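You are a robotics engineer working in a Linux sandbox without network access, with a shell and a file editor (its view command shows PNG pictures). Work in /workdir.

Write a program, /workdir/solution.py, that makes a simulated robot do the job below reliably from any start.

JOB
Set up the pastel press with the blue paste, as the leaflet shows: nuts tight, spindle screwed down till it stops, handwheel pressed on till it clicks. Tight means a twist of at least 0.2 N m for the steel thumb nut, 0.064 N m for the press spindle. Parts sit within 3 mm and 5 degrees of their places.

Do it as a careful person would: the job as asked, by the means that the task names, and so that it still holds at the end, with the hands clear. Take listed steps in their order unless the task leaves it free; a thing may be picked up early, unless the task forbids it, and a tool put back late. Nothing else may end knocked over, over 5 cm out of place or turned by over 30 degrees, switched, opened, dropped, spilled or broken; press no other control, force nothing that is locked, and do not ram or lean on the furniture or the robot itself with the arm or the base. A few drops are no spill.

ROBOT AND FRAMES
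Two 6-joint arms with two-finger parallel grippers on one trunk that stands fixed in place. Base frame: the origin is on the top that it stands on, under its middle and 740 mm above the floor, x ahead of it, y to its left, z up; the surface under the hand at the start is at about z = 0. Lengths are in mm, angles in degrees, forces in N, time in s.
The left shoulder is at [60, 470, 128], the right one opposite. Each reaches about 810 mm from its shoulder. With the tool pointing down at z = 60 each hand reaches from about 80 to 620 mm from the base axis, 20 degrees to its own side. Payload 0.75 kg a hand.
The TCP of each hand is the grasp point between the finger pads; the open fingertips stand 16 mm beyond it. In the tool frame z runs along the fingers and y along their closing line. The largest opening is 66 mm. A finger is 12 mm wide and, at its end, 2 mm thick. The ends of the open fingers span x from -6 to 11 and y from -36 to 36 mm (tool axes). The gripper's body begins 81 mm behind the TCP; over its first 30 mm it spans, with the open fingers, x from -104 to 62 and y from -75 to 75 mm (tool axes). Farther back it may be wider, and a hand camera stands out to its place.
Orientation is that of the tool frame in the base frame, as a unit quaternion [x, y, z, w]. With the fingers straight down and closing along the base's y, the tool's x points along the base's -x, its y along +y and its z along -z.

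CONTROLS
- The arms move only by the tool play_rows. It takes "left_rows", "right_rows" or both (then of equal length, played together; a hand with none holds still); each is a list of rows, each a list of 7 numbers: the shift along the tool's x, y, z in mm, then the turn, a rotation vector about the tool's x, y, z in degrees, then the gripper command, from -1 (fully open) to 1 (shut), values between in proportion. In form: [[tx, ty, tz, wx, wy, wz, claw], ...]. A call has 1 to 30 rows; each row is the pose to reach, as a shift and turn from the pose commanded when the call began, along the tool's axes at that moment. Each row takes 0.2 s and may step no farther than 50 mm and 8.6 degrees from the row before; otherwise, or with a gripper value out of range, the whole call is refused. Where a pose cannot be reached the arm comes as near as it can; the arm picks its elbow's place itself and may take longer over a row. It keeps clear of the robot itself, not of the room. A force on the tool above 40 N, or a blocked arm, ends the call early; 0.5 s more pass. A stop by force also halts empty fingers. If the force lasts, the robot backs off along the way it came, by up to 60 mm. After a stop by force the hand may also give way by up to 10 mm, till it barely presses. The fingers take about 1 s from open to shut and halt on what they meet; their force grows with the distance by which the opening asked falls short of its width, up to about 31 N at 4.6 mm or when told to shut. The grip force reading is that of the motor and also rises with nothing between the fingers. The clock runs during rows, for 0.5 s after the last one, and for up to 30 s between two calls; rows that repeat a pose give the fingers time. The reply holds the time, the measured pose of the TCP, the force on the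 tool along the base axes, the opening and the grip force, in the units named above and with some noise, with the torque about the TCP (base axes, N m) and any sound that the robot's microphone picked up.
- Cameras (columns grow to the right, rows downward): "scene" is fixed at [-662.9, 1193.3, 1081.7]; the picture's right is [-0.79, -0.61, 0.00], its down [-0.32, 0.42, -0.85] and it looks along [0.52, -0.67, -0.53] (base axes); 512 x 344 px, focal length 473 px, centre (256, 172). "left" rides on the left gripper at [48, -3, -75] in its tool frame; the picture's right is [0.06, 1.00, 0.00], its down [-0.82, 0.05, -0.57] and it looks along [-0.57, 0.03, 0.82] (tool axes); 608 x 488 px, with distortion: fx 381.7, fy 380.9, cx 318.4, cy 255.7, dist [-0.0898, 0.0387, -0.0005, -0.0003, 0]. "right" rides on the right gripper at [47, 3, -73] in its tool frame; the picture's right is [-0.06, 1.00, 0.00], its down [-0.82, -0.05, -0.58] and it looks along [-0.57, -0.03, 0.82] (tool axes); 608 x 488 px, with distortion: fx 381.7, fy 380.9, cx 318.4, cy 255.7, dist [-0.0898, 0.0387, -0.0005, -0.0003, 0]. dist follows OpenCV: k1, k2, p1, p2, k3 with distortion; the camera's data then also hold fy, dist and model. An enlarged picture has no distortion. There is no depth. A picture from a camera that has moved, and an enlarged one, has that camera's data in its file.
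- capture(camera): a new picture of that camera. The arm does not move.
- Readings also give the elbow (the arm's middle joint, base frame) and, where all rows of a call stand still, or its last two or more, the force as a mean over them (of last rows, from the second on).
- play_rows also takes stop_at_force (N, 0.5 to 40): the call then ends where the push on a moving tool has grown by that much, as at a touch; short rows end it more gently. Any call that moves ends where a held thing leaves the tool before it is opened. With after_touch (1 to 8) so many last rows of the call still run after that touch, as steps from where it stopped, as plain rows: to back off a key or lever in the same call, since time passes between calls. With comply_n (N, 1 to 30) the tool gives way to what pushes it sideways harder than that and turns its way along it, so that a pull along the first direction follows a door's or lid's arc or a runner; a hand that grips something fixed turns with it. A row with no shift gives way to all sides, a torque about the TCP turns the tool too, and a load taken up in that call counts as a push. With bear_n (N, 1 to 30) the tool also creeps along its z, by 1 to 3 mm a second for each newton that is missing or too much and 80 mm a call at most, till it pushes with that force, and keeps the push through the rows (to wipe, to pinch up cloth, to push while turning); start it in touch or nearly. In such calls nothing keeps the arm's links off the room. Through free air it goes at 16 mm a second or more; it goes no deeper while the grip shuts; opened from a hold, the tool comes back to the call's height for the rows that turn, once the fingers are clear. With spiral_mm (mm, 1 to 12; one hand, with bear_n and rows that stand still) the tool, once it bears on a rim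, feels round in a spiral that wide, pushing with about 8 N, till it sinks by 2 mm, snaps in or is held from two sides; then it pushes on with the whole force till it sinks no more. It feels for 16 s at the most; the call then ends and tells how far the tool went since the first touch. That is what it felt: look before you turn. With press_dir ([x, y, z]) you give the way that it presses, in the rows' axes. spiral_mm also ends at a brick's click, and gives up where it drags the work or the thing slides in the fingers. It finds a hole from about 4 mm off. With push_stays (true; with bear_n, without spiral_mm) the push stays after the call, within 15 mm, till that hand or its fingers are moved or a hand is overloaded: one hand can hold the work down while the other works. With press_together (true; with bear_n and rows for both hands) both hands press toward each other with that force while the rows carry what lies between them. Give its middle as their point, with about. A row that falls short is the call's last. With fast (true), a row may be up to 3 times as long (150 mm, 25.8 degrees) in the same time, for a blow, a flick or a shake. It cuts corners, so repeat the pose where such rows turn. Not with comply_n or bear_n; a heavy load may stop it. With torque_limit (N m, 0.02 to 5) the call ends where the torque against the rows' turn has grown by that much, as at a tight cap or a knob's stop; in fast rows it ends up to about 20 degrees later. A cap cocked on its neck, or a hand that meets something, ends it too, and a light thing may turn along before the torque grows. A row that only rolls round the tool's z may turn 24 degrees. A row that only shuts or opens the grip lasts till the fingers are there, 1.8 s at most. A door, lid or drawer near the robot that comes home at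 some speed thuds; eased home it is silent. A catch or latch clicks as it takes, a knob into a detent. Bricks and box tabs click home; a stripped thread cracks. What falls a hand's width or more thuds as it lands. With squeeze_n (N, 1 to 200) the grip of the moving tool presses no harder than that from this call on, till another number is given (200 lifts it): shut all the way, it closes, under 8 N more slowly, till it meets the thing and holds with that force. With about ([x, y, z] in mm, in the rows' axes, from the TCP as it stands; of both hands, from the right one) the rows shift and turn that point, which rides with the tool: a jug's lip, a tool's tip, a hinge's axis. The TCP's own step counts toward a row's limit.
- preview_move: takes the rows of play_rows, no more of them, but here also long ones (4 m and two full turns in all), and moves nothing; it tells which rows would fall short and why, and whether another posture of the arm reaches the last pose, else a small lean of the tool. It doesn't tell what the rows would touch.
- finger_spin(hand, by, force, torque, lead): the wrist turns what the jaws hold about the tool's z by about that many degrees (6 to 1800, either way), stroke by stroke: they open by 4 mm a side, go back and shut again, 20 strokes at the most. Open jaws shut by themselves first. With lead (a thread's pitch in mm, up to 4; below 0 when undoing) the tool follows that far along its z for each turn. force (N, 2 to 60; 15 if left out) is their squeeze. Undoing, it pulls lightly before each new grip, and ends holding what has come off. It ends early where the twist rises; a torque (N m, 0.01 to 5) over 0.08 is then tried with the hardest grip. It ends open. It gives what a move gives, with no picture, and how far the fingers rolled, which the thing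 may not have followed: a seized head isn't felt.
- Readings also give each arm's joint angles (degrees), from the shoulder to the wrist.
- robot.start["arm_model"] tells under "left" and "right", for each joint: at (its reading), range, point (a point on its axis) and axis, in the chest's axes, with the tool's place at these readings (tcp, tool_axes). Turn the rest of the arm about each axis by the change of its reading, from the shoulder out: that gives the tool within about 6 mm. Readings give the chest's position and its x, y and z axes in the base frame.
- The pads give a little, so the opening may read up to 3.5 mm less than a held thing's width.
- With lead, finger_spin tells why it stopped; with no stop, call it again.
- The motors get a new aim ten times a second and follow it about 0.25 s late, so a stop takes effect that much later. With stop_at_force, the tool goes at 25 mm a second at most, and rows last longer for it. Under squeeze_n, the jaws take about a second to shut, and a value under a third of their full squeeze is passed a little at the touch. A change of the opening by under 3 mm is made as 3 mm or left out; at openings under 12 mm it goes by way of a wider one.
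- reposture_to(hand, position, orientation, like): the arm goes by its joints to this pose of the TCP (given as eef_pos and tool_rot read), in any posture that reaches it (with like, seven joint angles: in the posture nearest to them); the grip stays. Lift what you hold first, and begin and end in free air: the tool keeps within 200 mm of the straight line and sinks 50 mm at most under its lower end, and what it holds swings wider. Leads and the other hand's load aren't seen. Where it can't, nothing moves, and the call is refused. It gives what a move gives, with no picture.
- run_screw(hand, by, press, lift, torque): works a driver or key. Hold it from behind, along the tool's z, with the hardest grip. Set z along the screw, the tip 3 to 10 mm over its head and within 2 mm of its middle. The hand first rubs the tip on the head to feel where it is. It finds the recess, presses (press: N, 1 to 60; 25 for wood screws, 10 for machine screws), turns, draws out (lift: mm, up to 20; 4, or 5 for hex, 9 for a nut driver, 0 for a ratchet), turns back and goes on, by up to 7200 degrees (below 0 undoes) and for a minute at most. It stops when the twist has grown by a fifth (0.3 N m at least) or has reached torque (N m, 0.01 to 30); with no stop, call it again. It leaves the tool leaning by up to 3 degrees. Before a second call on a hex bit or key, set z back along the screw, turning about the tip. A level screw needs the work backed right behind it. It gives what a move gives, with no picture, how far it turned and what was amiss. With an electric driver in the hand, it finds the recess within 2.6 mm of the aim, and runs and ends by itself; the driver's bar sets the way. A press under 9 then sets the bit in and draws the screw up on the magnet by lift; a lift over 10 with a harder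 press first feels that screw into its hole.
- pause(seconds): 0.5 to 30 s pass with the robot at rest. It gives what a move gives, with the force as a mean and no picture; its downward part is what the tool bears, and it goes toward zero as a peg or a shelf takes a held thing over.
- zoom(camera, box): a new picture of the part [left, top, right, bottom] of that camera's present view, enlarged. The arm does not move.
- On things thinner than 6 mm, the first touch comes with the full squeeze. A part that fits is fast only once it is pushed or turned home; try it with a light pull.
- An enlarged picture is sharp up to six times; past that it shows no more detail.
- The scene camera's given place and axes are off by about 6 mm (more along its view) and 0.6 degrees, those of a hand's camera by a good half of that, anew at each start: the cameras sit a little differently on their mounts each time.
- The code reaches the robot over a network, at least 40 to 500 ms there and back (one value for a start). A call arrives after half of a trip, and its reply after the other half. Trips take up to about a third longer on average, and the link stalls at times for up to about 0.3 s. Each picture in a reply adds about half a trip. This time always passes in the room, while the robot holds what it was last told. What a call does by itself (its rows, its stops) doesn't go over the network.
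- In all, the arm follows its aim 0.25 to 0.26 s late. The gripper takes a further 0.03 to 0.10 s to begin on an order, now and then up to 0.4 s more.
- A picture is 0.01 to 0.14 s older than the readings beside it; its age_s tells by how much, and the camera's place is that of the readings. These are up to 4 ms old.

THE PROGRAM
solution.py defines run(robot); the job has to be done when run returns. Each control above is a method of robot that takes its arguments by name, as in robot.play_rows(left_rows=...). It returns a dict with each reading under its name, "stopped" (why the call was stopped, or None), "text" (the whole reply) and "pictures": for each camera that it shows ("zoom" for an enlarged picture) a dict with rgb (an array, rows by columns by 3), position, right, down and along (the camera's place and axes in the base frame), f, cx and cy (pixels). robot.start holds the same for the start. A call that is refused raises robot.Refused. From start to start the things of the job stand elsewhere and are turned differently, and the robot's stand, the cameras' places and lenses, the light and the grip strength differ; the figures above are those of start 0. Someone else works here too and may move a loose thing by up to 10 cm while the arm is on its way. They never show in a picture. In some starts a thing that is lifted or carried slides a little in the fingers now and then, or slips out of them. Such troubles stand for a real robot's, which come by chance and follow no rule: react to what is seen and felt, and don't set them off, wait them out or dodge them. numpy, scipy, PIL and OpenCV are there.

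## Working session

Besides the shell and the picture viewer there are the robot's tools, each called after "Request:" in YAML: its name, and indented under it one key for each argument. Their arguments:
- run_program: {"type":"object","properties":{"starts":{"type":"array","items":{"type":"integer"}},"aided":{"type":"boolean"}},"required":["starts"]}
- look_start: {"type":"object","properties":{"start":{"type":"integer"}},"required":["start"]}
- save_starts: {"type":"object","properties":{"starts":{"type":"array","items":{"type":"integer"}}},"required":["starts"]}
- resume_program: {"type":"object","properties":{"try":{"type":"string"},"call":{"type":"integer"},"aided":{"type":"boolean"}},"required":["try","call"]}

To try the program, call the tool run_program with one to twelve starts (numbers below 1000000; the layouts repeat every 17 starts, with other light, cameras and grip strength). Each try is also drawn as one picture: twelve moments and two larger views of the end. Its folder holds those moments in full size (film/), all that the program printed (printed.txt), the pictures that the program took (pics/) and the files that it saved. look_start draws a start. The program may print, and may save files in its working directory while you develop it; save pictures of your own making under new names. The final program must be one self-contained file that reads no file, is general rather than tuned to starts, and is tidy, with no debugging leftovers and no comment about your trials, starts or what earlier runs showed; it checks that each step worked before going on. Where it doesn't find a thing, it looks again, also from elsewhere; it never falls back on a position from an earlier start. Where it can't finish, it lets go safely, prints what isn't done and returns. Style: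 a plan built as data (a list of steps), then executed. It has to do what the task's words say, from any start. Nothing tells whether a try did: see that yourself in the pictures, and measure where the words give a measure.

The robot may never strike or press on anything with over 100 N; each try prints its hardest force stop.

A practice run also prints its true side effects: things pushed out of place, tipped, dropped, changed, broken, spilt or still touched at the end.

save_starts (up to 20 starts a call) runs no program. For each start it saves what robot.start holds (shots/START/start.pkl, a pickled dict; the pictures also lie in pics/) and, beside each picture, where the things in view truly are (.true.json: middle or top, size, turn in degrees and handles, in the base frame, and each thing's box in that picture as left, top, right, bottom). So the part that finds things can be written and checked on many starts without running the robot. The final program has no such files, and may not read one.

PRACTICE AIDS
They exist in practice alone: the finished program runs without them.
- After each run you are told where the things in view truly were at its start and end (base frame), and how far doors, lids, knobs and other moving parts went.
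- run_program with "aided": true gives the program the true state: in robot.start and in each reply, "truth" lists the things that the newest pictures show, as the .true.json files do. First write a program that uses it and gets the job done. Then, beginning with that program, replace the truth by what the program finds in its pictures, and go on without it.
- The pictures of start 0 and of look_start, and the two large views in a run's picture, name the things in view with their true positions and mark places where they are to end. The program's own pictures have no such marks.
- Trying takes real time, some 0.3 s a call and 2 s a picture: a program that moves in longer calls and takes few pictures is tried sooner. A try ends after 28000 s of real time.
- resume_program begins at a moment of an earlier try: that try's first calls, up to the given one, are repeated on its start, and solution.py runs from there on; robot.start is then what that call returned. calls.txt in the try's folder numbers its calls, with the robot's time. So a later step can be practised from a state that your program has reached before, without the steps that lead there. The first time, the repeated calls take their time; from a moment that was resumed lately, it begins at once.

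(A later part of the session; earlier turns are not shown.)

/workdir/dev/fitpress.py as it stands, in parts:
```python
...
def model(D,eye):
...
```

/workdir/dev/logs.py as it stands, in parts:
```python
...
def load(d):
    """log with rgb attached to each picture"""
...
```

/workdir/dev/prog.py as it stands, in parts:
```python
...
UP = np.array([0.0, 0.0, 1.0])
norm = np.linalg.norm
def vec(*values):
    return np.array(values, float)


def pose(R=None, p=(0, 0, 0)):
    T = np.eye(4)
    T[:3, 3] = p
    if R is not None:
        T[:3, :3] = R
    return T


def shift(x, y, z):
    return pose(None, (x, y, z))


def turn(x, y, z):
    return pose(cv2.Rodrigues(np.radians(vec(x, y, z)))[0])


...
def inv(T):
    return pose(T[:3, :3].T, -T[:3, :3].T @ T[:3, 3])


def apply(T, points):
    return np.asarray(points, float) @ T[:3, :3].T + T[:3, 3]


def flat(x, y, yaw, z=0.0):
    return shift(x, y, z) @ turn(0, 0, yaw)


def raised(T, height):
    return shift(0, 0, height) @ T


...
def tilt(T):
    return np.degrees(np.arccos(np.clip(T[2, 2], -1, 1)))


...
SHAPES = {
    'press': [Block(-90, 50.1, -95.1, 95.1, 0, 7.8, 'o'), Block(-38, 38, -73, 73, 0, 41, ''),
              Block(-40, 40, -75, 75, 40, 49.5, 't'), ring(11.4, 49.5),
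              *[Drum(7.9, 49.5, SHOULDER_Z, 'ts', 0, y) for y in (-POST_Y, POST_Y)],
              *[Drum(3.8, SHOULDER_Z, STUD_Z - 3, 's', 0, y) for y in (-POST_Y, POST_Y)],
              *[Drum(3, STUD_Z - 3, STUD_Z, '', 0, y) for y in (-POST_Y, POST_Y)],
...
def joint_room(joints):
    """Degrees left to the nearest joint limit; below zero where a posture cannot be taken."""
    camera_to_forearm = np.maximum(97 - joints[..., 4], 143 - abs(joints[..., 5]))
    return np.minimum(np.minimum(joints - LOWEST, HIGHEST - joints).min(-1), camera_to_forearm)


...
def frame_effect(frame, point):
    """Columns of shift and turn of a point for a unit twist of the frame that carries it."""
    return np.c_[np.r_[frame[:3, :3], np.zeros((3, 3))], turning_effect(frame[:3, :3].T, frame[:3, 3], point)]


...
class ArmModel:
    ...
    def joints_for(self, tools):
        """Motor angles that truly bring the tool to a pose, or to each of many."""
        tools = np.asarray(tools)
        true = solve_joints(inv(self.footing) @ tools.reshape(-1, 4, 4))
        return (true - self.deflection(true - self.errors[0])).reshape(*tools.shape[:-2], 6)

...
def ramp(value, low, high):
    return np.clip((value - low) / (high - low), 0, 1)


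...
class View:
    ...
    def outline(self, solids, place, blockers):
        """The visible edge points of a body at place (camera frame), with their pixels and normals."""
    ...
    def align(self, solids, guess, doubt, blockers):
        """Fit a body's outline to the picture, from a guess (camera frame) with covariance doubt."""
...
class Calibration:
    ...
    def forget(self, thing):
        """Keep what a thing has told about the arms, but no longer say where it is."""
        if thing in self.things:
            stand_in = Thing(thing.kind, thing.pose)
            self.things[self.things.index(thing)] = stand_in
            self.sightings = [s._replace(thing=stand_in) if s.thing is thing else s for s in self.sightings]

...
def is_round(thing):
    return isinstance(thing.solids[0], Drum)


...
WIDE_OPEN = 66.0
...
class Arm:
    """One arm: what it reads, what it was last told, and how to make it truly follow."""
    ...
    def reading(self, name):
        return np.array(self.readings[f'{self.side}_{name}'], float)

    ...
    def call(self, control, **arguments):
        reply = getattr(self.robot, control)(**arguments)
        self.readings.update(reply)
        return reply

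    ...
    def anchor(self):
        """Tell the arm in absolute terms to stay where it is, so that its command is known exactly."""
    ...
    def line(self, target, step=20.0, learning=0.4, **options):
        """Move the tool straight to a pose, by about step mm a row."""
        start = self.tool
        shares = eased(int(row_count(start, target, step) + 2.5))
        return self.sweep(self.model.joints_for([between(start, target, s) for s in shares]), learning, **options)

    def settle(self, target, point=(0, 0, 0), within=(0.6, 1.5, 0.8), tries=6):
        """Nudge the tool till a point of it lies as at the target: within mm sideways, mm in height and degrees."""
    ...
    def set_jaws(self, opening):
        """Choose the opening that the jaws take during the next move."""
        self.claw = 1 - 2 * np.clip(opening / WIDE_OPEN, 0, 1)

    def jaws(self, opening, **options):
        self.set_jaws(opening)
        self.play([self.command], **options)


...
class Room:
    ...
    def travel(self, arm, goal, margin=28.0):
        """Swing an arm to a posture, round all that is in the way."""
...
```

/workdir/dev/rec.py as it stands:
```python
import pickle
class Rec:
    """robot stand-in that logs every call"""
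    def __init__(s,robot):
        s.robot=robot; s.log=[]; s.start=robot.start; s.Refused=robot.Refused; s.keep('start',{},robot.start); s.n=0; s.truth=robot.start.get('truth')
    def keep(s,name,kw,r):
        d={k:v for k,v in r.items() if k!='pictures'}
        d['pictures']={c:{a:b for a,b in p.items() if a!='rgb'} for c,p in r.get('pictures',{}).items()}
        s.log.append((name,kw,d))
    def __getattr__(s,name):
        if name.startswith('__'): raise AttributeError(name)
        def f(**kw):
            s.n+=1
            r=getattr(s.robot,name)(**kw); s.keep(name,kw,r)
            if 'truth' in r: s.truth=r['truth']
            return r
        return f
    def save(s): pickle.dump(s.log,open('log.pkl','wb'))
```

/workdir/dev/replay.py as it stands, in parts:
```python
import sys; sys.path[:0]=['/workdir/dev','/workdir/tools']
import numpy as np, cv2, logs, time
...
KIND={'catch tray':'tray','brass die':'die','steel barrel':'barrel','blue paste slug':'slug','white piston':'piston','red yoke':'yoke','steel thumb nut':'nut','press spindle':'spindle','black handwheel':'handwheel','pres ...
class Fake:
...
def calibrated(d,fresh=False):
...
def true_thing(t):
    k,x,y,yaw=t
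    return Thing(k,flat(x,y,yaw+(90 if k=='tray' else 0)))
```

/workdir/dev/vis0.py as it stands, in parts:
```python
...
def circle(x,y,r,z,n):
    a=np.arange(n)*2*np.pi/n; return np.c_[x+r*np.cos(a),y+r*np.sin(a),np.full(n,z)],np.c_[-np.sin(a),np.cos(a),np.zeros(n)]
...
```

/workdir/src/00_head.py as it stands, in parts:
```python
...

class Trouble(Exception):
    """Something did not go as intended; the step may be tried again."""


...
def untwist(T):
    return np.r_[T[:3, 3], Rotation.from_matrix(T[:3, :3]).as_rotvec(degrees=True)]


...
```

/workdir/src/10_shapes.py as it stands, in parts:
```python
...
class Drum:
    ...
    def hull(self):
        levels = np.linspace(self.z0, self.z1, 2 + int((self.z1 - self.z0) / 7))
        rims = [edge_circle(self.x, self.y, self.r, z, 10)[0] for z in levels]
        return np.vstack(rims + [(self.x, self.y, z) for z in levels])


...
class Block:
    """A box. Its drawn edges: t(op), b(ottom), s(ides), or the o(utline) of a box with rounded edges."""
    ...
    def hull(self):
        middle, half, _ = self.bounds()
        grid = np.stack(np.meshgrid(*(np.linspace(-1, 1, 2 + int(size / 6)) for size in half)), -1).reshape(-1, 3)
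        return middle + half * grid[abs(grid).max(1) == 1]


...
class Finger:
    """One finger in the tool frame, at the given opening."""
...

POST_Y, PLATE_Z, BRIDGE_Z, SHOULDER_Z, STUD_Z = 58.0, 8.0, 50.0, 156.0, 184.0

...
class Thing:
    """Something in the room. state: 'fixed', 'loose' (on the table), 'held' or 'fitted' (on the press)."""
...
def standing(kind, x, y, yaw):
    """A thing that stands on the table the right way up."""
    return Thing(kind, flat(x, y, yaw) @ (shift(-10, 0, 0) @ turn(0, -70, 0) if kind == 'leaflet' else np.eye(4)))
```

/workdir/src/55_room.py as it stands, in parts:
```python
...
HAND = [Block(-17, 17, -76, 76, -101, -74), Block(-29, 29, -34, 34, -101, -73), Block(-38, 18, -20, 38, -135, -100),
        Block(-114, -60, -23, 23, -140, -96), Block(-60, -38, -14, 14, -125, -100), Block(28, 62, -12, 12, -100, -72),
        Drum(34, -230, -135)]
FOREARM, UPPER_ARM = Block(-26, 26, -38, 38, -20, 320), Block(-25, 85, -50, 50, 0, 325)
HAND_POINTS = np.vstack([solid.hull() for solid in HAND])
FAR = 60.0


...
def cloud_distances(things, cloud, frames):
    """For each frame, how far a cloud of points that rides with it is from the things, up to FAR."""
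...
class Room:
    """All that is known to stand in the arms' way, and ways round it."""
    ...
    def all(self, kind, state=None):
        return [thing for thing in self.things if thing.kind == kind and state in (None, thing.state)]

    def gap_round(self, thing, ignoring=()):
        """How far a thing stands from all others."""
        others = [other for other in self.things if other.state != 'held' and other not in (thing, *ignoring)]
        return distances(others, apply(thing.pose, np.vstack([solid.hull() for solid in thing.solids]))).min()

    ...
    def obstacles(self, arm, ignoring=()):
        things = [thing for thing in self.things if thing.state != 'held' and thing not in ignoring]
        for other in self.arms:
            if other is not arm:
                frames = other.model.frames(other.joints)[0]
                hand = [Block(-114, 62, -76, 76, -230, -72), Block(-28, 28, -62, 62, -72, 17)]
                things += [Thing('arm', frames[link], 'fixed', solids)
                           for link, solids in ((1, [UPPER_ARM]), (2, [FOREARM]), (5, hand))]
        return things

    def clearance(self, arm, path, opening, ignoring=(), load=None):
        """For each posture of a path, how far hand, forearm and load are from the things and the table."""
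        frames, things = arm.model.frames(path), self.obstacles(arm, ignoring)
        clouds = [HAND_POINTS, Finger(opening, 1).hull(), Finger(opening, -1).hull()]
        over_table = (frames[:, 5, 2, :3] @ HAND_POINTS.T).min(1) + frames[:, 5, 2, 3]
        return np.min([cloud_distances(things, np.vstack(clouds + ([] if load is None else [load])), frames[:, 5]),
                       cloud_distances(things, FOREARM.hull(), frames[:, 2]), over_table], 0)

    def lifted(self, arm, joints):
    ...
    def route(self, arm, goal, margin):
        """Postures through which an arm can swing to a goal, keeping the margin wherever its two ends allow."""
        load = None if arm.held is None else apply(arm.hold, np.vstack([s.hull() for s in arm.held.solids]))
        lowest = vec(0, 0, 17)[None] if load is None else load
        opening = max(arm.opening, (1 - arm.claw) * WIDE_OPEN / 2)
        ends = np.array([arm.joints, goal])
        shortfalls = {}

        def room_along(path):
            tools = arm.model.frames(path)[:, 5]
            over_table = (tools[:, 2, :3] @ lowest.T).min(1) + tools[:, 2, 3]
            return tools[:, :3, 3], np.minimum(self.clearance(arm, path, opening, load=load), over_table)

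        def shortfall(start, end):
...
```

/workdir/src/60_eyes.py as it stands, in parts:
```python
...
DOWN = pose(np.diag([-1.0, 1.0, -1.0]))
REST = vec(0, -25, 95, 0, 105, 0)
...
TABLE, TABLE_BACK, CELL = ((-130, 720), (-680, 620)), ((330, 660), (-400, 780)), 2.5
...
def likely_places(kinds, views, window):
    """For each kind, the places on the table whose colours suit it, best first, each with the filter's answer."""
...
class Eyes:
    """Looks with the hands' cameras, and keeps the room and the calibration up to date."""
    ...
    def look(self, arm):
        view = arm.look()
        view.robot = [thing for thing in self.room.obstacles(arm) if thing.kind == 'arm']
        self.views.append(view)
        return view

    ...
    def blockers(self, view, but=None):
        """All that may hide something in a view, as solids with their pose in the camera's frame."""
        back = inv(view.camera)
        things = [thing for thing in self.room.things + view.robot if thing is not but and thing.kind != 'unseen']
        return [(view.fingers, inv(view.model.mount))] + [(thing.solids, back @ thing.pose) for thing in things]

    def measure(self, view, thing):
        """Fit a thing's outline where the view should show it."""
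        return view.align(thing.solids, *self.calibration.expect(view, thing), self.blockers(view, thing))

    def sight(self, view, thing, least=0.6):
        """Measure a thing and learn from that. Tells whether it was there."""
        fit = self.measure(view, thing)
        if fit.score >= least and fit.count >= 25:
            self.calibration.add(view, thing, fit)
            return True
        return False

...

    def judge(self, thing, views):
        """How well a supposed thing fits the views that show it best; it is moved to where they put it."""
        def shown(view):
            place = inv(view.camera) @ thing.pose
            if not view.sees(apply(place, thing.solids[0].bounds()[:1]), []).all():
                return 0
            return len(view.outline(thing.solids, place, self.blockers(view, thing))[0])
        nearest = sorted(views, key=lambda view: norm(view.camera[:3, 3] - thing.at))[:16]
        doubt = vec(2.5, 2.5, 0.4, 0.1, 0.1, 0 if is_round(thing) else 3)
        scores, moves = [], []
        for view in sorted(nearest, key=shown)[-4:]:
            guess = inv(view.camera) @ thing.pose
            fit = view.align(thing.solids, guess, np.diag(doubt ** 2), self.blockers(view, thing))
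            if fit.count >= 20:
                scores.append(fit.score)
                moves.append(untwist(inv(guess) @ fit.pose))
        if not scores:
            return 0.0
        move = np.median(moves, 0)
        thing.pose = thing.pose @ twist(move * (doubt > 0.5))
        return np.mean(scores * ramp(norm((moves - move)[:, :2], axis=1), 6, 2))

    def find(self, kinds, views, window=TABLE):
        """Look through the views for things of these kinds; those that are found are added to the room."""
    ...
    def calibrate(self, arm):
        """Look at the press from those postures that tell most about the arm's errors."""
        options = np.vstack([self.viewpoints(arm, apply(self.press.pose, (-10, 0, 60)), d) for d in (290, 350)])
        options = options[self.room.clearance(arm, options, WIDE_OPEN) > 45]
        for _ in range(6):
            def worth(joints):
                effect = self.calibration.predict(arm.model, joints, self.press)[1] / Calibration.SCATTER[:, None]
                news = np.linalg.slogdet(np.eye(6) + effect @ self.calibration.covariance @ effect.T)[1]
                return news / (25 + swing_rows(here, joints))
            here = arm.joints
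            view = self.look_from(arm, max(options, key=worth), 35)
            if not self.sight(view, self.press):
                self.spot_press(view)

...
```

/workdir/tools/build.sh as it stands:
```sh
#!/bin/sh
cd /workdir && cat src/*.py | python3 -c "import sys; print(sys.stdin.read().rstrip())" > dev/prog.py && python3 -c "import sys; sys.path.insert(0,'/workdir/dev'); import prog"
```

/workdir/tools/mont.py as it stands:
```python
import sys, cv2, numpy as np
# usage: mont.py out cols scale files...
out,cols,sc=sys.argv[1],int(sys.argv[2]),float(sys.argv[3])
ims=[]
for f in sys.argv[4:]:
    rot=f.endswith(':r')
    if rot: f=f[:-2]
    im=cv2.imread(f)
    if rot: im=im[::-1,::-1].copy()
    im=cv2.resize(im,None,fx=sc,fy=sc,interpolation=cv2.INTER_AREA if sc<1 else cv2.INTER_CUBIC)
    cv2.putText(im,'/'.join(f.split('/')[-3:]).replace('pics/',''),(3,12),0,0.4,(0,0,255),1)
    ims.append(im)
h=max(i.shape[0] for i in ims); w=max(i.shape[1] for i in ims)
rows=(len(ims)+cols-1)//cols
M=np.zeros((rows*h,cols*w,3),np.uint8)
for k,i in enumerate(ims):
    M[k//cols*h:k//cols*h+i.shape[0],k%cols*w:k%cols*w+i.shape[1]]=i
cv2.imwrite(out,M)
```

View /workdir/runs/016_start1/film.png

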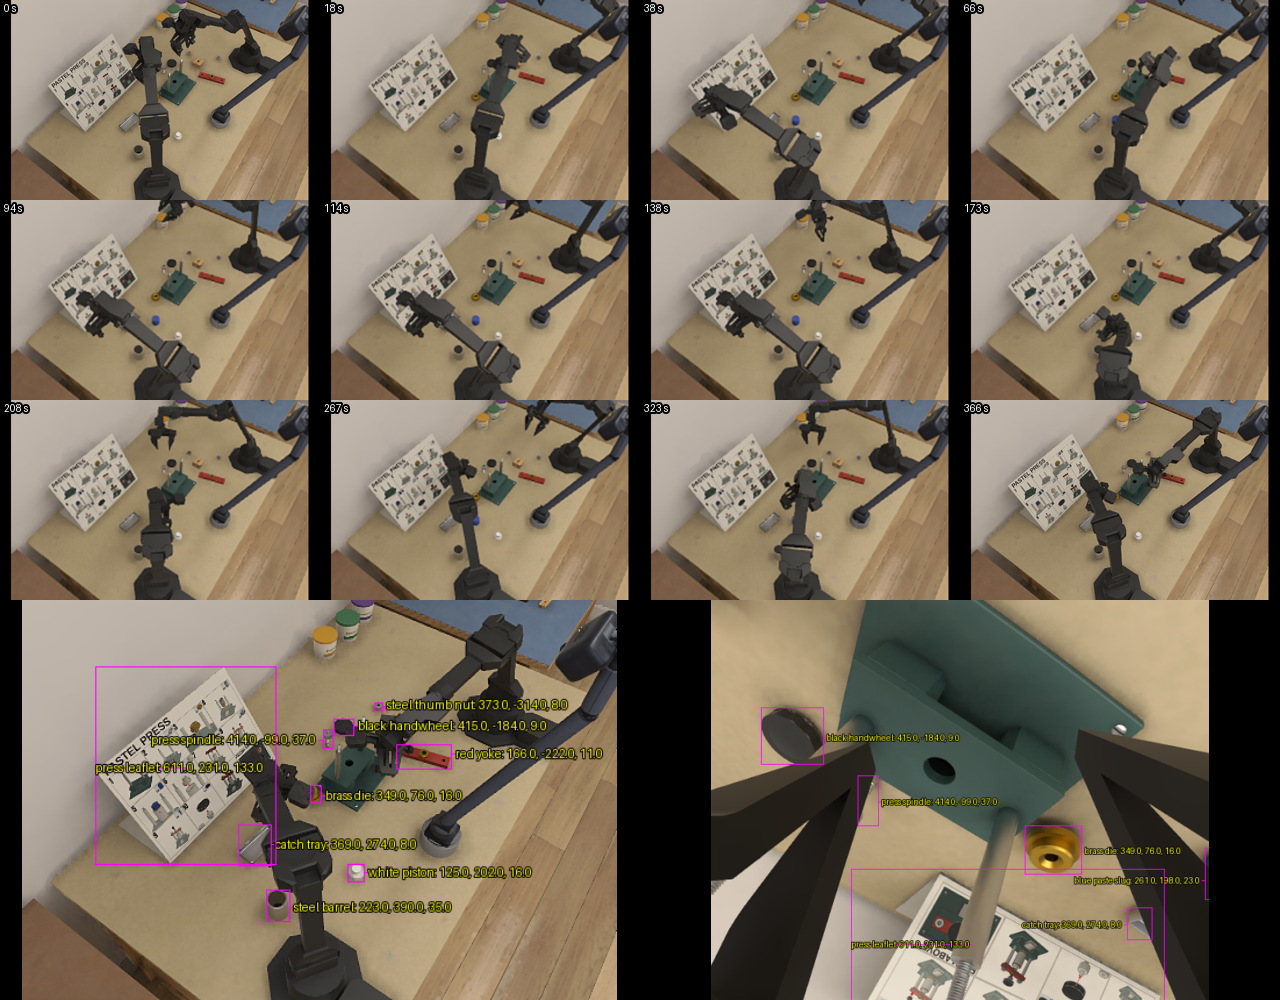

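```bash
cd /workdir && python3 - <<'E'
s=open('src/55_room.py').read()
s=s.replace('''    def clearance(self, arm, path, opening, ignoring=(), load=None):
        """For each posture of a path, how far hand, forearm and load are from the things and the table."""
        frames, things = arm.model.frames(path), self.obstacles(arm, ignoring)
        clouds = [HAND_POINTS, Finger(opening, 1).hull(), Finger(opening, -1).hull()]
        over_table = (frames[:, 5, 2, :3] @ HAND_POINTS.T).min(1) + frames[:, 5, 2, 3]
        return np.min([cloud_distances(things, np.vstack(clouds + ([] if load is None else [load])), frames[:, 5]),
                       cloud_distances(things, FOREARM.hull(), frames[:, 2]), over_table], 0)
''','''    def clearance(self, arm, path, cloud, ignoring=()):
        """For each posture, how far forearm, hand and a cloud of points in the tool's frame are from all things."""
        frames, things = arm.model.frames(path), self.obstacles(arm, ignoring)
        return np.min([cloud_distances(things, np.vstack([HAND_POINTS, cloud]), frames[:, 5]),
                       cloud_distances(things, FOREARM_POINTS, frames[:, 2]), lowest(frames[:, 5], HAND_POINTS)], 0)
''')
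s=s.replace('''        load = None if arm.held is None else apply(arm.hold, np.vstack([s.hull() for s in arm.held.solids]))
        lowest = vec(0, 0, 17)[None] if load is None else load
        opening = max(arm.opening, (1 - arm.claw) * WIDE_OPEN / 2)
''','''        cloud = finger_points(max(arm.opening, (1 - arm.claw) * WIDE_OPEN / 2))
        if arm.held:
            cloud = np.vstack([cloud, apply(arm.hold, hull(arm.held.solids))])
''')
s=s.replace('''            over_table = (tools[:, 2, :3] @ lowest.T).min(1) + tools[:, 2, 3]
            return tools[:, :3, 3], np.minimum(self.clearance(arm, path, opening, load=load), over_table)
''','''            return tools[:, :3, 3], np.minimum(self.clearance(arm, path, cloud), lowest(tools, cloud))
''')
s=s.replace('''HAND_POINTS = np.vstack([solid.hull() for solid in HAND])
FAR = 60.0
''','''HAND_POINTS, FOREARM_POINTS = hull(HAND), FOREARM.hull()
FAR = 60.0


def finger_points(opening):
    return hull([Finger(opening, 1), Finger(opening, -1)])


def lowest(frames, cloud):
    """The height of the lowest point of a cloud that rides with a frame, or with each of many."""
    return (frames[..., 2, :3] @ cloud.T).min(-1) + frames[..., 2, 3]
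''')
s=s.replace("apply(thing.pose, np.vstack([solid.hull() for solid in thing.solids]))","apply(thing.pose, hull(thing.solids))")
s=s.replace("            if other is not arm:\n","            if other not in (arm, *ignoring):\n")
open('src/55_room.py','w').write(s)
s=open('src/10_shapes.py').read()
s=s.replace('''POST_Y, PLATE_Z''','''def hull(solids):
    """Points all over the surface of some solids."""
    return np.vstack([solid.hull() for solid in solids])


POST_Y, PLATE_Z''',1)
open('src/10_shapes.py','w').write(s)
s=open('src/60_eyes.py').read()
s=s.replace("self.room.clearance(arm, options, WIDE_OPEN)","self.room.clearance(arm, options, finger_points(WIDE_OPEN))")
open('src/60_eyes.py','w').write(s)
E
cat > src/65_plan.py <<'E'
# ---------------------------------------------------------------- the plan

# seat: where the part's foot ends, in the press's frame. entry: from where, counted from there, it is led in.
Step = namedtuple('Step', 'title kind action seat entry')
PLAN = [
    Step('slide the catch tray under the bridge', 'tray', 'slide', (-27, 0, PLATE_Z), (-76, 0, 4)),
    Step('set the die in the bridge', 'die', 'stack', (0, 0, 38), (0, 0, 12)),
    Step('set the barrel on the die', 'barrel', 'stack', (0, 0, 58), (0, 0, 12)),
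    Step('put the blue paste in the barrel', 'slug', 'fill', (0, 0, 70), (0, 0, 58)),
    Step('set the piston on the paste', 'piston', 'stack', (0, 0, 116), (0, 0, 12)),
    Step('set the yoke on the posts', 'yoke', 'stack', (0, 0, SHOULDER_Z), (0, 0, 28)),
    Step('tighten the right thumb nut', 'nut', 'screw', (0, -POST_Y, 170), (0, 0, 14)),
    Step('tighten the left thumb nut', 'nut', 'screw', (0, POST_Y, 170), (0, 0, 14)),
    Step('screw the spindle down', 'spindle', 'screw', (0, 0, 148), (0, 0, 30)),
    Step('press the handwheel on', 'handwheel', 'snap', (0, 0, 208), (0, 0, 13)),
]

# width: between the pads. tips: their height above the part's foot. along: their place along its length.
Grip = namedtuple('Grip', 'width tips along squeeze', defaults=(0, 200))
GRIPS = {
    'tray': Grip(50, 3.5, along=-38),
    'die': Grip(39.5, 22.5),
    'barrel': Grip(50, 48),
    'slug': Grip(38, 32, squeeze=6),
    'piston': Grip(22, 20),
    'yoke': Grip(34, 3),
    'nut': Grip(26.5, 3.5),
    'spindle': Grip(27.5, 45),
    'handwheel': Grip(57, 3.5),
}


E
cat > src/70_reach.py <<'E'
# ---------------------------------------------------------------- choosing hand and grip

PAD = vec(1, 0, 10)
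LEANS = (0, 10, -10, 20, -20, 32, -32, 45, -45, 58, -58)
Way = namedtuple('Way', 'cost place', defaults=(np.inf, None))
Move = namedtuple('Move', 'cost arm hold start end', defaults=(np.inf, None, None, None, None))


def holds(kind):
    """The ways to hold a part, each as a cost and the part's pose in the tool's frame."""
    grip = GRIPS[kind]
    for lean in LEANS:
        for yaw in (0, 180) if grip.along else (0,):
            tool = turn(0, 0, yaw) @ turn(0, lean, 0) @ DOWN @ shift(*-PAD)
            yield 0.5 * abs(lean), inv(shift(grip.along, 0, grip.tips - lowest(tool, finger_points(0))) @ tool)


def alike(thing, place):
    """All the poses in which a thing fills the same space as at the given one."""
    return np.array([place @ turn(0, 0, yaw) for yaw in range(0, 360, 12 if is_round(thing) else 180)])


def approach_opening(kind):
    return min(GRIPS[kind].width + 16, WIDE_OPEN)


class Planner:
    """Chooses the hand, the hold and the turn of a part with which both ends of a move are within easy reach."""

    def __init__(self, room):
        self.room = room

    def easiest(self, arm, thing, places, paths, cloud):
        """The best of several poses of a thing, given for each the poses that the tool has to pass."""
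        joints = arm.model.joints_for(np.stack(paths, 1))
        slack = joint_room(joints).min(1)
        costs = 40 * ramp(slack, 16, 0) ** 2 + abs(joints[:, 0, 3:] - (0, 75, 0)) @ (0.04, 0.04, 0.01)
        costs[(slack < 1) | (np.ptp(joints, axis=1).max(1) > 70) | (lowest(paths[0], cloud) < 1.5)] = np.inf
        best = Way()
        for index in np.argsort(costs):
            if costs[index] >= best.cost:
                break
            gap = self.room.clearance(arm, joints[index], cloud, (thing, *self.room.arms)).min()
            cost = costs[index] + 70 * ramp(gap, 18, 0) ** 2
            if gap > 2 and cost < best.cost:
                best = Way(cost, places[index])
        return best

    def on_table(self, arm, thing, hold, place):
        """The easiest way to take a thing from a place, or to leave it there."""
        places = alike(thing, place)
        tools = places @ inv(hold)
        paths = [tools @ shift(0, 0, -back) for back in (0, 20, 45, 90)] + [raised(tools, 35)]
        return self.easiest(arm, thing, places, paths, finger_points(approach_opening(thing.kind)))

    def on_press(self, arm, thing, hold, step):
        """The easiest way to lead a part to its seat."""
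        press = self.room.all('press')[0].pose
        places = alike(thing, press @ shift(*step.seat))
        end = UP * max(0.0, BARREL_TOP + 1.5 - step.seat[2] - GRIPS['slug'].tips) * (step.action == 'fill')
        paths = [shift(*press[:3, :3] @ offset) @ places @ inv(hold)
                 for offset in (end, (end + step.entry) / 2, step.entry + 8 * UP)]
        fingers = finger_points(GRIPS[thing.kind].width + 9)
        return self.easiest(arm, thing, places, paths, fingers[fingers[:, 2] < 5])

    def best_move(self, thing, start, finish, arms, limit=np.inf):
        """The best move of a thing from a place to where finish(arm, hold) finds a way."""
        best = Move(limit)
        for cost, hold in holds(thing.kind):
            for arm in arms:
                end = finish(arm, hold) if cost < best.cost else Way()
                begin = self.on_table(arm, thing, hold, start) if cost + end.cost < best.cost else Way()
                if cost + begin.cost + end.cost < best.cost:
                    best = Move(cost + begin.cost + end.cost, arm, hold, begin.place, end.place)
        return best


E
sed -i 's/^POST_Y, PLATE_Z, BRIDGE_Z, SHOULDER_Z, STUD_Z = 58.0, 8.0, 50.0, 156.0, 184.0/POST_Y, PLATE_Z, BARREL_TOP, SHOULDER_Z, STUD_Z = 58.0, 8.0, 128.0, 156.0, 184.0/' src/10_shapes.py
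sh tools/build.sh
cat > dev/world.py <<'E'
from replay import *
import json,glob
PRESS=[(260,-100),(310,-50),(360,-100),(310,-50),(310,-50),(310,0),(360,100),(260,-150),(260,50),(310,-50),(260,-100),(310,50),(360,0),(310,-50),(360,-100),(260,0),(310,-50)]
def truths(k):
    T={}
    for f in glob.glob(f'/workdir/shots/{k}/pics/*.true.json'):
        d=json.load(open(f))
        for t in (d if isinstance(d,list) else d.get('things',d)):
            if t['name'] in KIND: T[(KIND[t['name']],*t['centre'][:2])]=t['yaw']
    for f in glob.glob(f'/workdir/runs/01[45]_start{k}/log.pkl'):
        try: L=pickle.load(open(f,'rb'))
        except Exception: continue
        for n,kw,r in L:
            for t in r.get('truth',[]):
                if t['name'] in KIND and not any(o[0]==KIND[t['name']] and norm(vec(*o[1:])-t['centre'][:2])<9 for o in T): T[(KIND[t['name']],*t['centre'][:2])]=t['yaw']
    return [(*a,v) for a,v in T.items()]
def world(k):
    f=Fake(); f.start=pickle.load(open(f'/workdir/shots/{k}/start.pkl','rb')); readings=dict(f.start)
    arms=[Arm(s,f,readings) for s in ('left','right')]; room=Room(arms); P=flat(*PRESS[k],0)
    room.things+=[Thing('press',P,'fixed'),Thing('holder',P@shift(-25,-220,0)),Thing('wall',P,'fixed',[Block(425,900,-900,900,0,900)])]
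    for t in truths(k):
        if t[0]=='leaflet':
            yaw=t[3]+90; c=apply(flat(t[1],t[2],yaw),(-96+10,0,0)); room.things.append(standing('leaflet',c[0],c[1],yaw))
        else: room.things.append(true_thing(t))
    return arms,room
E
cat > tmp/t8.py <<'E'
import sys; sys.path.insert(0,'dev')
from world import *
for k in map(int,sys.argv[1:]):
    arms,room=world(k); pl=Planner(room); out=[]; t0=time.time()
    for st in PLAN:
        c=room.all(st.kind,'loose')
        if not c: out.append(st.kind[:3]+':?'); th=Thing(st.kind,np.eye(4)); room.things.append(th)
        else:
            m,th=min(((pl.best_move(th,th.pose,lambda a,h:pl.on_press(a,th,h,st),arms),th) for th in c),key=lambda e:e[0].cost)
            out.append(st.kind[:3]+':'+('--' if m.arm is None else '%s%d c%d'%(m.arm.side[0],round(180-tilt(m.hold))*np.sign(m.hold[0,2]),m.cost)))
        th.pose,th.state=room.all('press')[0].pose@shift(*st.seat),'fitted'
    print(k,PRESS[k],' '.join(out),'%.1fs'%(time.time()-t0))
E
(python3 tmp/t8.py 0 1 2 3 4 5 6 7 8 > tmp/o1.txt 2>&1 & python3 tmp/t8.py 9 10 11 12 13 14 15 16 > tmp/o2.txt 2>&1; wait); cat tmp/o1.txt tmp/o2.txt
```

```text
0 (260, -100) tra:l-10 c13 die:l-58 c41 bar:l-58 c54 slu:r-10 c9 pis:r-10 c17 yok:r0 c2 nut:r0 c2 nut:r0 c3 spi:r0 c1 han:r0 c2 22.0s
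1 (310, -50) tra:l-10 c10 die:l-58 c38 bar:l10 c16 slu:l-20 c18 pis:l-20 c13 yok:r0 c2 nut:r0 c3 nut:r-10 c9 spi:r10 c11 han:r0 c2 17.2s
2 (360, -100) tra:l-32 c34 die:r-58 c47 bar:r0 c0 slu:r0 c3 pis:r-32 c20 yok:r0 c2 nut:r0 c2 nut:r10 c15 spi:r0 c1 han:r0 c2 15.1s
3 (310, -50) tra:l-10 c11 die:l-58 c39 bar:l10 c16 slu:r-10 c10 pis:l-20 c13 yok:r0 c1 nut:r0 c3 nut:r-10 c10 spi:r0 c2 han:r0 c2 15.9s
4 (310, -50) tra:l-10 c11 die:l45 c39 bar:l10 c16 slu:l-20 c18 pis:l-20 c13 yok:r0 c2 nut:r0 c3 nut:r32 c22 spi:r0 c2 han:r0 c2 27.9s
5 (310, 0) tra:l-10 c11 die:l0 c20 bar:r10 c23 slu:l-10 c9 pis:l0 c2 yok:r10 c34 nut:r-10 c7 nut:l0 c2 spi:r-10 c10 han:l-20 c10 18.2s
6 (360, 100) tra:l-10 c11 die:l0 c20 bar:l10 c13 slu:l0 c4 pis:l0 c1 yok:-- nut:l-10 c7 nut:l0 c2 spi:r45 c27 han:l-32 c18 7.3s
7 (260, -150) tra:r-10 c11 die:r0 c20 bar:r-58 c49 slu:r-32 c30 pis:l-32 c44 yok:r0 c2 nut:r0 c3 nut:r0 c8 spi:r0 c1 han:r0 c1 14.0s
8 (260, 50) tra:l-10 c11 die:l0 c20 bar:l0 c1 slu:l0 c3 pis:l0 c1 yok:-- nut:r0 c3 nut:l-20 c12 spi:r-20 c11 han:r-20 c12 15.8s
9 (310, -50) tra:l-10 c10 die:l45 c39 bar:l10 c21 slu:r-20 c17 pis:l-20 c14 yok:r0 c3 nut:r0 c6 nut:r-20 c13 spi:r0 c1 han:r0 c2 16.6s
10 (260, -100) tra:l10 c14 die:l45 c41 bar:r10 c15 slu:r0 c3 pis:r-20 c12 yok:r0 c1 nut:r0 c3 nut:r0 c8 spi:l-32 c19 han:r0 c2 15.8s
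11 (310, 50) tra:l-10 c11 die:l0 c27 bar:r-58 c49 slu:l0 c3 pis:l0 c1 yok:r32 c31 nut:r-10 c8 nut:l-10 c9 spi:l0 c1 han:r-32 c19 18.1s
12 (360, 0) tra:l-10 c10 die:l0 c20 bar:l10 c13 slu:l-10 c9 pis:l-10 c5 yok:r20 c18 nut:r0 c3 nut:r32 c20 spi:l-20 c11 han:r-20 c12 11.6s
13 (310, -50) tra:l-10 c10 die:l-58 c39 bar:l10 c16 slu:l-20 c18 pis:l-20 c13 yok:r0 c2 nut:r0 c3 nut:r-10 c8 spi:r0 c2 han:r0 c2 21.1s
14 (360, -100) tra:l20 c49 die:r0 c20 bar:l-58 c66 slu:l-32 c33 pis:l45 c35 yok:-- nut:r0 c2 nut:r-10 c8 spi:r0 c1 han:r0 c1 13.4s
15 (260, 0) tra:l-10 c15 die:l0 c20 bar:r0 c0 slu:l0 c4 pis:l0 c1 yok:r-10 c13 nut:r-10 c7 nut:r20 c14 spi:r-10 c6 han:r-10 c7 9.5s
16 (310, -50) tra:l-10 c11 die:l45 c38 bar:r-45 c56 slu:l-20 c18 pis:l-20 c14 yok:r0 c3 nut:r0 c3 nut:r-10 c8 spi:r-10 c5 han:r10 c8 19.9s
```

```bash
cd /workdir && sed -n '1,3p;63,70p' runs/016_start1/calls.txt | cut -c1-200; python3 - <<'E'
import pickle
a=pickle.load(open('/workdir/runs/015_start1/log.pkl','rb')); b=pickle.load(open('/workdir/runs/016_start1/log.pkl','rb'))
for r in (a[65][2],b[0][2]): print({k:r[k] for k in ('clock','left_eef_pos','right_eef_pos')})
print(a[65][2]['text']); print(a[65][2].keys())
E
```

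```text
1 1.0 s reposture_to
2 2.3 s reposture_to
3 6.4 s play_rows
63 152.8 s play_rows
64 153.3 s capture
65 157.5 s play_rows
66 159.7 s reposture_to
67 160.9 s reposture_to
68 173.3 s play_rows
69 173.9 s capture
70 174.7 s zoom
{'clock': 157.5, 'left_eef_pos': [283.2, 471.2, 332.2], 'right_eef_pos': [286.6, -468.9, 327.1]}
{'clock': 157.5, 'left_eef_pos': [282.9, 471.2, 332.3], 'right_eef_pos': [286.9, -468.9, 327.2]}
clock: 157.5
left_eef_pos: [283.2, 471.2, 332.2]
left_tool_rot: [0.0, 0.999, -0.002, 0.052]
left_force: [0.5, 1.1, -0.4]
left_wrist_torque: [0.01, 0.03, 0.0]
left_width: 65.9
left_finger_force: 0.1
left_joint angles: [-0.5, -26.0, 0.0, 95.1, 0.2, 105.0, -0.4]
left_elbow: [-18.0, 469.0, 424.0]
right_eef_pos: [286.6, -468.9, 327.1]
right_tool_rot: [0.0, 0.999, -0.001, 0.042]
right_force: [1.8, 0.1, -1.8]
right_wrist_torque: [0.05, -0.1, 0.02]
right_width: 65.9
right_finger_force: 0.1
right_joint angles: [0.3, -24.9, 0.0, 95.3, -0.1, 104.9, 0.3]
right_elbow: [-11.8, -469.9, 425.1]
right joints allow a turn about the tool's z of: [170.0, -170.0]
chest position: [-0.0, -0.1, 128.0]
chest axes: [[1.0, 0.0, 0.0], [0.0, 1.0, 0.0], [0.0, 0.0, 1.0]]
dict_keys(['stopped', 'text', 'clock', 'left_eef_pos', 'left_tool_rot', 'left_force', 'left_wrist_torque', 'left_width', 'left_finger_force', 'left_joint angles', 'left_elbow', 'right_eef_pos', 'right_tool_rot', 'right_force', 'right_wrist_torque', 'right_width', 'right_finger_force', 'right_joint angles', 'right_elbow', "right joints allow a turn about the tool's z of", 'chest position', 'chest axes', 'truth', 'pictures'])
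```

```bash
cd /workdir && python3 - <<'E'
s=open('src/60_eyes.py').read()
s=s.replace('''    def judge(self, thing, views):''','''    def sight_held(self, view, arm):
        """Measure how a part lies in the fingers; it may have slid or swung between them. Tells how well it fits."""
        def fitted(hold, spread):
            effect = np.kron(np.eye(2), hold[:3, :3].T) @ frame_effect(shift(*PAD), hold[:3, 3])
            return view.align(arm.held.solids, inv(arm.model.mount) @ hold, effect * spread ** 2 @ effect.T, fingers)
        fingers = self.blockers(view)[:1]
        fit = fitted(arm.hold, vec(0.8, 0.4, 0.8, 0.1, 0.15, 0.1))
        slid = max((fitted(shift(*PAD + (0, 0, slip)) @ turn(0, swing, 0) @ shift(*-PAD) @ arm.hold,
                           vec(2, 0.4, 2, 0.2, 3, 0.2)) for slip in (0, 4, 8) for swing in (0, -6, 6)),
                   key=lambda fit: fit.score)
        log('held', arm.held.kind, fit.score, fit.count, untwist(arm.model.mount @ fit.pose @ inv(arm.hold)), 'slid', slid.score, untwist(shift(*-PAD) @ arm.model.mount @ slid.pose @ inv(arm.hold) @ shift(*PAD)))  #D
        show(view, arm.held.solids, fit.pose)  #D
        fit = slid if slid.score > fit.score + 0.05 else fit
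        if fit.score > 0.4:
            arm.hold = arm.model.mount @ fit.pose
        return fit.score

    def judge(self, thing, views):''')
s=s.replace('''        if fit.score >= least and fit.count >= 25:''','''        log('sight', thing.kind, fit.score, fit.count, untwist(pose(thing.pose[:3, :3]) @ inv(thing.pose) @ view.camera @ fit.pose @ pose(thing.pose[:3, :3].T)))  #D
        show(view, thing.solids, fit.pose)  #D
        if fit.score >= least and fit.count >= 25:''')
s=s.replace("if thing is not but and thing.kind != 'unseen']","if thing is not but and thing.kind != 'unseen']")
s=s.replace('''        view = arm.look()
''','''        view = arm.look()
        if arm.held:
            arm.held.pose = view.tool @ arm.hold
''')
open('src/60_eyes.py','w').write(s)
s=open('src/00_head.py').read()
s=s.replace('''class Trouble(Exception):''','''from hooks import log, show, checkpoint  #D
class Trouble(Exception):''')
open('src/00_head.py','w').write(s)
E
cat > dev/hooks.py <<'E'
"""development hooks: logging, overlays, checkpoints"""
import numpy as np, cv2, pickle, os, glob, io, time
np.set_printoptions(precision=2,suppress=True,linewidth=220)
S=dict(rec=None,base=0,on=False,fitter=None)
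def ncall(): return S['base']+S['rec'].n if S['rec'] else 0
def log(*a):
    if S['on']:
        with open('log.txt','a') as f: print('[%d]'%ncall(),*[round(float(x),2) if isinstance(x,(float,np.floating)) else x for x in a],file=f)
    elif os.environ.get('V'): print(*[round(float(x),2) if isinstance(x,(float,np.floating)) else x for x in a])
def show(view,solids,place,c=(0,255,0)):
    if not S['on']: return
    import prog
    os.makedirs('ov',exist_ok=True)
    if not hasattr(view,'n'): view.n=ncall()
    f='ov/%04d.png'%view.n
    im=cv2.imread(f) if os.path.exists(f) else view.rgb[:,:,::-1].copy()
    _,px,_=view.outline(solids,place,[(view.fingers,prog.inv(view.model.mount))])
    for u in px[::2]: cv2.circle(im,tuple(np.round(u*8).astype(int)),3,c,-1,cv2.LINE_AA,3)
    cv2.imwrite(f,im)
class P(pickle.Pickler):
    def persistent_id(s,o): return 'robot' if o is S['rec'] and o is not None else None
def loadck(f,robot=None):
    u=pickle.Unpickler(open(f,'rb')); u.persistent_load=lambda i:robot
    return u.load()
def checkpoint(fitter,name,pause=True):
    if not S['on']: return
    if pause: fitter.arms[0].call('pause',seconds=0.5)
    r=fitter.arms[0].readings; os.makedirs('ck',exist_ok=True)
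    views=getattr(fitter.eyes,'views',None); fitter.eyes.views=[]
    with open('ck/%04d_%s.pkl'%(ncall(),'_'.join('%.1f'%x for x in [r['clock'],*r['left_eef_pos'],*r['right_eef_pos']])),'wb') as f: P(f).dump(fitter)
    log('CHECKPOINT',name,r['clock'])
def restore(rec):
    r=rec.start; key=np.array([r['clock'],*r['left_eef_pos'],*r['right_eef_pos']])
    def d(f): return np.linalg.norm((np.array(os.path.basename(f)[:-4].split('_')[1:],float)-key)*[10,1,1,1,1,1,1])
    f=min(sorted(glob.glob('/workdir/runs/*/ck/*.pkl'),reverse=True),key=d,default=None)
    if f is None or d(f)>15: return None
    S['base']=int(os.path.basename(f)[:4]); log('restored',f,d(f))
    fit=loadck(f,rec); fit.arms[0].readings.update(r)
    import prog
    for t in fit.room.things:
        if t.kind in prog.SHAPES: t.solids=prog.SHAPES[t.kind]
    return fit
E
cat > src/80_work.py <<'E'
# ---------------------------------------------------------------- doing the work

class Fitter:
    """Carries out the steps of the plan."""

    def __init__(self, robot):
        readings = dict(robot.start)
        self.arms = [Arm(side, robot, readings) for side in ('left', 'right')]
        self.room = Room(self.arms)
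        self.eyes = Eyes(self.arms, self.room)
        self.planner = Planner(self.room)
        self.fitted = {}

    def make_way_for(self, arm):
        for other in self.arms:
            if other is not arm and abs(other.joints - REST).max() > 8:
                self.room.travel(other, REST)

    def take(self, arm, thing, hold, place):
        """Grip a thing, looking at it again on the way, and lift it."""
        grip, grasp = GRIPS[thing.kind], inv(thing.pose) @ place @ inv(hold)
        self.make_way_for(arm)
        arm.set_jaws(approach_opening(thing.kind))
        self.room.travel(arm, arm.model.joints_for(thing.pose @ grasp @ shift(0, 0, -90)))
        for back in (45, 0):
            if not self.eyes.sight(self.eyes.look(arm), thing, 0.5):
                raise Trouble(f'the {thing.kind} is no longer where it was')
            arm.line(thing.pose @ grasp @ shift(0, 0, -back), 12, 1.0)
        misses = arm.settle(thing.pose @ grasp, PAD, (1.0, 1.0, 1.0))
        slip = apply(inv(arm.tool) @ thing.pose @ grasp, PAD) - PAD
        log('at grasp', misses, slip, arm.reading('force'))  #D
        arm.jaws(0, squeeze_n=grip.squeeze)
        log('gripped', arm.opening, arm.reading('finger_force'), arm.reading('force'), arm.readings['stopped'])  #D
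        if abs(arm.opening + 1.5 - grip.width) > 4:
            raise Trouble(f'the {thing.kind} was not gripped')
        self.eyes.calibration.forget(thing)
        arm.held, arm.hold, thing.state = thing, shift(*slip * (1, 0, 1)) @ hold, 'held'
        arm.line(raised(arm.tool, 35), 10)
        log('lifted', arm.opening, arm.reading('force'), arm.readings['stopped'])  #D

    def bring(self, arm, step):
        """Carry the held part to just before its entry. Gives its pose in the seat."""
        seat = self.planner.on_press(arm, arm.held, arm.hold, step).place
        entry = shift(*self.eyes.press.pose[:3, :3] @ step.entry) @ seat
        self.room.travel(arm, arm.model.joints_for(raised(entry, 16) @ inv(arm.hold)))
        log('hover', untwist(arm.tool @ arm.hold @ inv(entry) @ shift(*entry[:3, 3])) - np.r_[entry[:3, 3], 0, 0, 0], arm.joints, arm.reading('force'))  #D
        view = self.eyes.look(arm)
        self.eyes.sight_held(view, arm)
        self.eyes.sight(view, self.eyes.press)
        return seat


E
cat > dev/devrun.py <<'E'
import sys; sys.path[:0]=['/workdir/dev','/workdir/tools']
from replay import *
import hooks, traceback
from hooks import log, checkpoint
from rec import Rec
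PARTS=['holder','tray','die','barrel','slug','piston','yoke','nut','nut','spindle','handwheel']
def begin(robot,old=None):
    r=Rec(robot); hooks.S.update(rec=r,on=True)
    f=hooks.restore(r) if r.start['clock']>1 else Fitter(r)
    if f is None:
        hooks.S['on']=False
        arms,room,eyes,truth=calibrated('/workdir/runs/'+old); readings=dict(r.start); hooks.S['base']=65
        for a in arms: a.robot=r; a.readings=readings; a.anchor()
        room.things.append(likely_places(['leaflet'],eyes.views,TABLE_BACK)['leaflet'][0][0]); eyes.find(PARTS,eyes.views); eyes.rated=None
        f=Fitter.__new__(Fitter); f.arms,f.room,f.eyes,f.planner,f.fitted=arms,room,eyes,Planner(room),{}
        hooks.S['on']=True; checkpoint(f,'survey')
    return r,f
def truth(r,f,*kinds):
    for t in r.truth or []:
        if KIND.get(t['name']) in kinds: log('TRUTH',t['name'],t['centre'],'yaw',t['yaw'],'tilt',t['tilt'],t['foot_top_z'],{k:v for k,v in t.items() if k not in ('name','centre','yaw','tilt','foot_top_z','size','box')})
def state(arm,name,ref=None):
    R=arm.readings
    extra=[l for l in R['text'].split('\n') if not l.startswith(('clock','left_','right_','chest')) and 'joints allow' not in l]
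    T=arm.tool@arm.hold if arm.hold is not None else arm.tool
    log(name,'' if ref is None else np.r_[T[:3,3]-ref[:3,3],untwist(T@inv(ref))[3:]],'F',arm.reading('force'),'T',arm.reading('wrist_torque'),'w',arm.opening,arm.reading('finger_force'),R['stopped'],extra)
E
cat > solution.py <<'E'
import sys; sys.path.insert(0,'/workdir/dev')
from devrun import *
def run(robot):
    r,f=begin(robot,'015_start0')
    try:
        for step in PLAN[:6]:
            th=f.room.all(step.kind,'loose')[0]
            m=f.planner.best_move(th,th.pose,lambda a,h:f.planner.on_press(a,th,h,step),f.arms); arm=m.arm
            log('STEP',step.kind,arm.side,m.cost,180-tilt(m.hold))
            f.take(arm,th,m.hold,m.start)
            seat=f.bring(arm,step); truth(r,f,step.kind)
            seat[:3,3]=apply(f.eyes.press.pose,step.seat)
            entry=shift(*f.eyes.press.pose[:3,:3]@step.entry)@seat
            to=lambda P: P@inv(arm.hold)
            arm.line(to(raised(entry,8)),5,1.0); state(arm,'8 above',entry)
            arm.line(to(raised(entry,3)),5,1.0); state(arm,'3 above',entry)
            log(arm.settle(to(raised(entry,3 if step.kind!='tray' else 0)),arm.hold[:3,3])); state(arm,'settled',entry)
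            f.seat=seat; checkpoint(f,'entry '+step.kind)
            if step.kind=='tray':
                for x in (-50,-10,0,6):
                    arm.line(to(shift(x,0,3)@seat),8,0.3); state(arm,'slide %d'%x,seat); f.eyes.look(arm); truth(r,f,'tray')
                arm.line(to(shift(2,0,-1)@seat),3,0); state(arm,'down',seat)
            else:
                arm.line(to(raised(entry,-6)),3,0.3); state(arm,'entered',entry)
                arm.line(to(raised(seat,-1 if step.kind!='slug' else 28)),4,0); state(arm,'seated',seat)
            f.eyes.sight_held(f.eyes.look(arm),arm); truth(r,f,step.kind)
            arm.jaws(GRIPS[step.kind].width+9); state(arm,'opened',seat)
            arm.held=arm.hold=None; th.pose,th.state=seat,'fitted'; f.fitted[step]=th; arm.touching=True
            arm.line(raised(arm.tool,35),8); state(arm,'left')
            f.eyes.measure(f.eyes.look(arm),th); truth(r,f,step.kind)
            checkpoint(f,'done '+step.kind)
    except Exception: log(traceback.format_exc())
    finally: r.save()
E
sh tools/build.sh
```

```text
(no output)
```

Request:
resume_program:
  try: "015_start0"
  call: 65
  aided: true

```text
start 0: the program ran to its end; ended at 177 s after 13 calls; force stops 0; side effects: none; picture: runs/017_start0/film.png
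truly, at the start (base frame, mm): catch tray middle [188.0, 314.0, 8.0], turned 79.0 degrees; brass die middle [184.0, 103.0, 16.0], turned -112.0 degrees; steel barrel middle [279.0, 412.0, 35.0], turned 102.0 degrees; blue paste slug middle [280.0, 66.0, 23.0], turned 157.0 degrees; white piston middle [340.0, -91.0, 16.0], turned 156.0 degrees; red yoke middle [230.0, -422.0, 11.0], turned -2.0 degrees; steel thumb nut middle [258.0, -247.0, 8.0], turned -92.0 degrees; press spindle middle [30.0, -256.0, 37.0], turned 87.0 degrees; black handwheel middle [273.0, -543.0, 9.0], turned -156.0 degrees; press leaflet middle [509.0, 95.0, 133.0], turned -96.0 degrees
truly, at the end (base frame, mm): catch tray middle [260.0, 316.0, 8.0], turned 22.0 degrees; brass die middle [184.0, 103.0, 16.0], turned -112.0 degrees; steel barrel middle [279.0, 412.0, 35.0], turned 102.0 degrees; blue paste slug middle [280.0, 66.0, 23.0], turned 157.0 degrees; white piston middle [340.0, -91.0, 16.0], turned 156.0 degrees; red yoke middle [230.0, -422.0, 11.0], turned -2.0 degrees; steel thumb nut middle [258.0, -247.0, 8.0], turned -92.0 degrees; steel thumb nut middle [454.0, -313.0, 8.0], turned 108.0 degrees; press spindle middle [30.0, -256.0, 37.0], turned 87.0 degrees; black handwheel middle [273.0, -543.0, 9.0], turned -156.0 degrees; press leaflet middle [509.0, 95.0, 133.0], turned -96.0 degrees; yellow paste tub middle [600.0, -480.0, 40.0], turned -81.0 degrees; green paste tub middle [588.0, -595.0, 40.0], turned -95.0 degrees
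```

```bash
cd /workdir && cat runs/017_start0/log.txt; tail -14 runs/017_start0/calls.txt; rm -f tmp/a.png; python3 tools/mont.py tmp/a.png 2 1 runs/017_start0/ov/*.png
```

```text
[68] CHECKPOINT survey 156.3
[68] STEP tray left 16.87 10.0
[70] sight tray 0.99 111 [ 0.24  1.3   1.82 -0.01 -0.05  0.03]
[72] sight tray 0.97 145 [ 0.67  0.41 -1.6   0.01  0.03  0.03]
[75] at grasp [0.54 0.03 0.43] [-0.53  0.04 -0.12] [-1.6  1.8 -2.6]
[76] gripped 50.2 30.1 [-1.7 -0.4  0.6] None
[77] lifted 50.2 [ 0.1 -0.4 -3.6] None
[78] Traceback (most recent call last):
  File "solution.py", line 11, in run
    seat=f.bring(arm,step); truth(r,f,step.kind)
  File "/workdir/dev/prog.py", line 1346, in bring
    self.room.travel(arm, arm.model.joints_for(raised(entry, 16) @ inv(arm.hold)))
    ~~~~~~~~~~~~~~~~^^^^^^^^^^^^^^^^^^^^^^^^^^^^^^^^^^^^^^^^^^^^^^^^^^^^^^^^^^^^^^
  File "/workdir/dev/prog.py", line 958, in travel
    raise Trouble(f'the {arm.side} arm was stopped on its way')
prog.Trouble: the left arm was stopped on its way

65 145.3 s play_rows
66 146.9 s reposture_to
67 148.0 s reposture_to
68 156.3 s pause
69 159.9 s play_rows
70 160.2 s capture
71 162.6 s play_rows
72 162.9 s capture
73 165.4 s play_rows
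74 166.5 s play_rows
75 167.5 s play_rows
76 169.5 s play_rows
77 171.3 s play_rows
78 176.6 s play_rows
```

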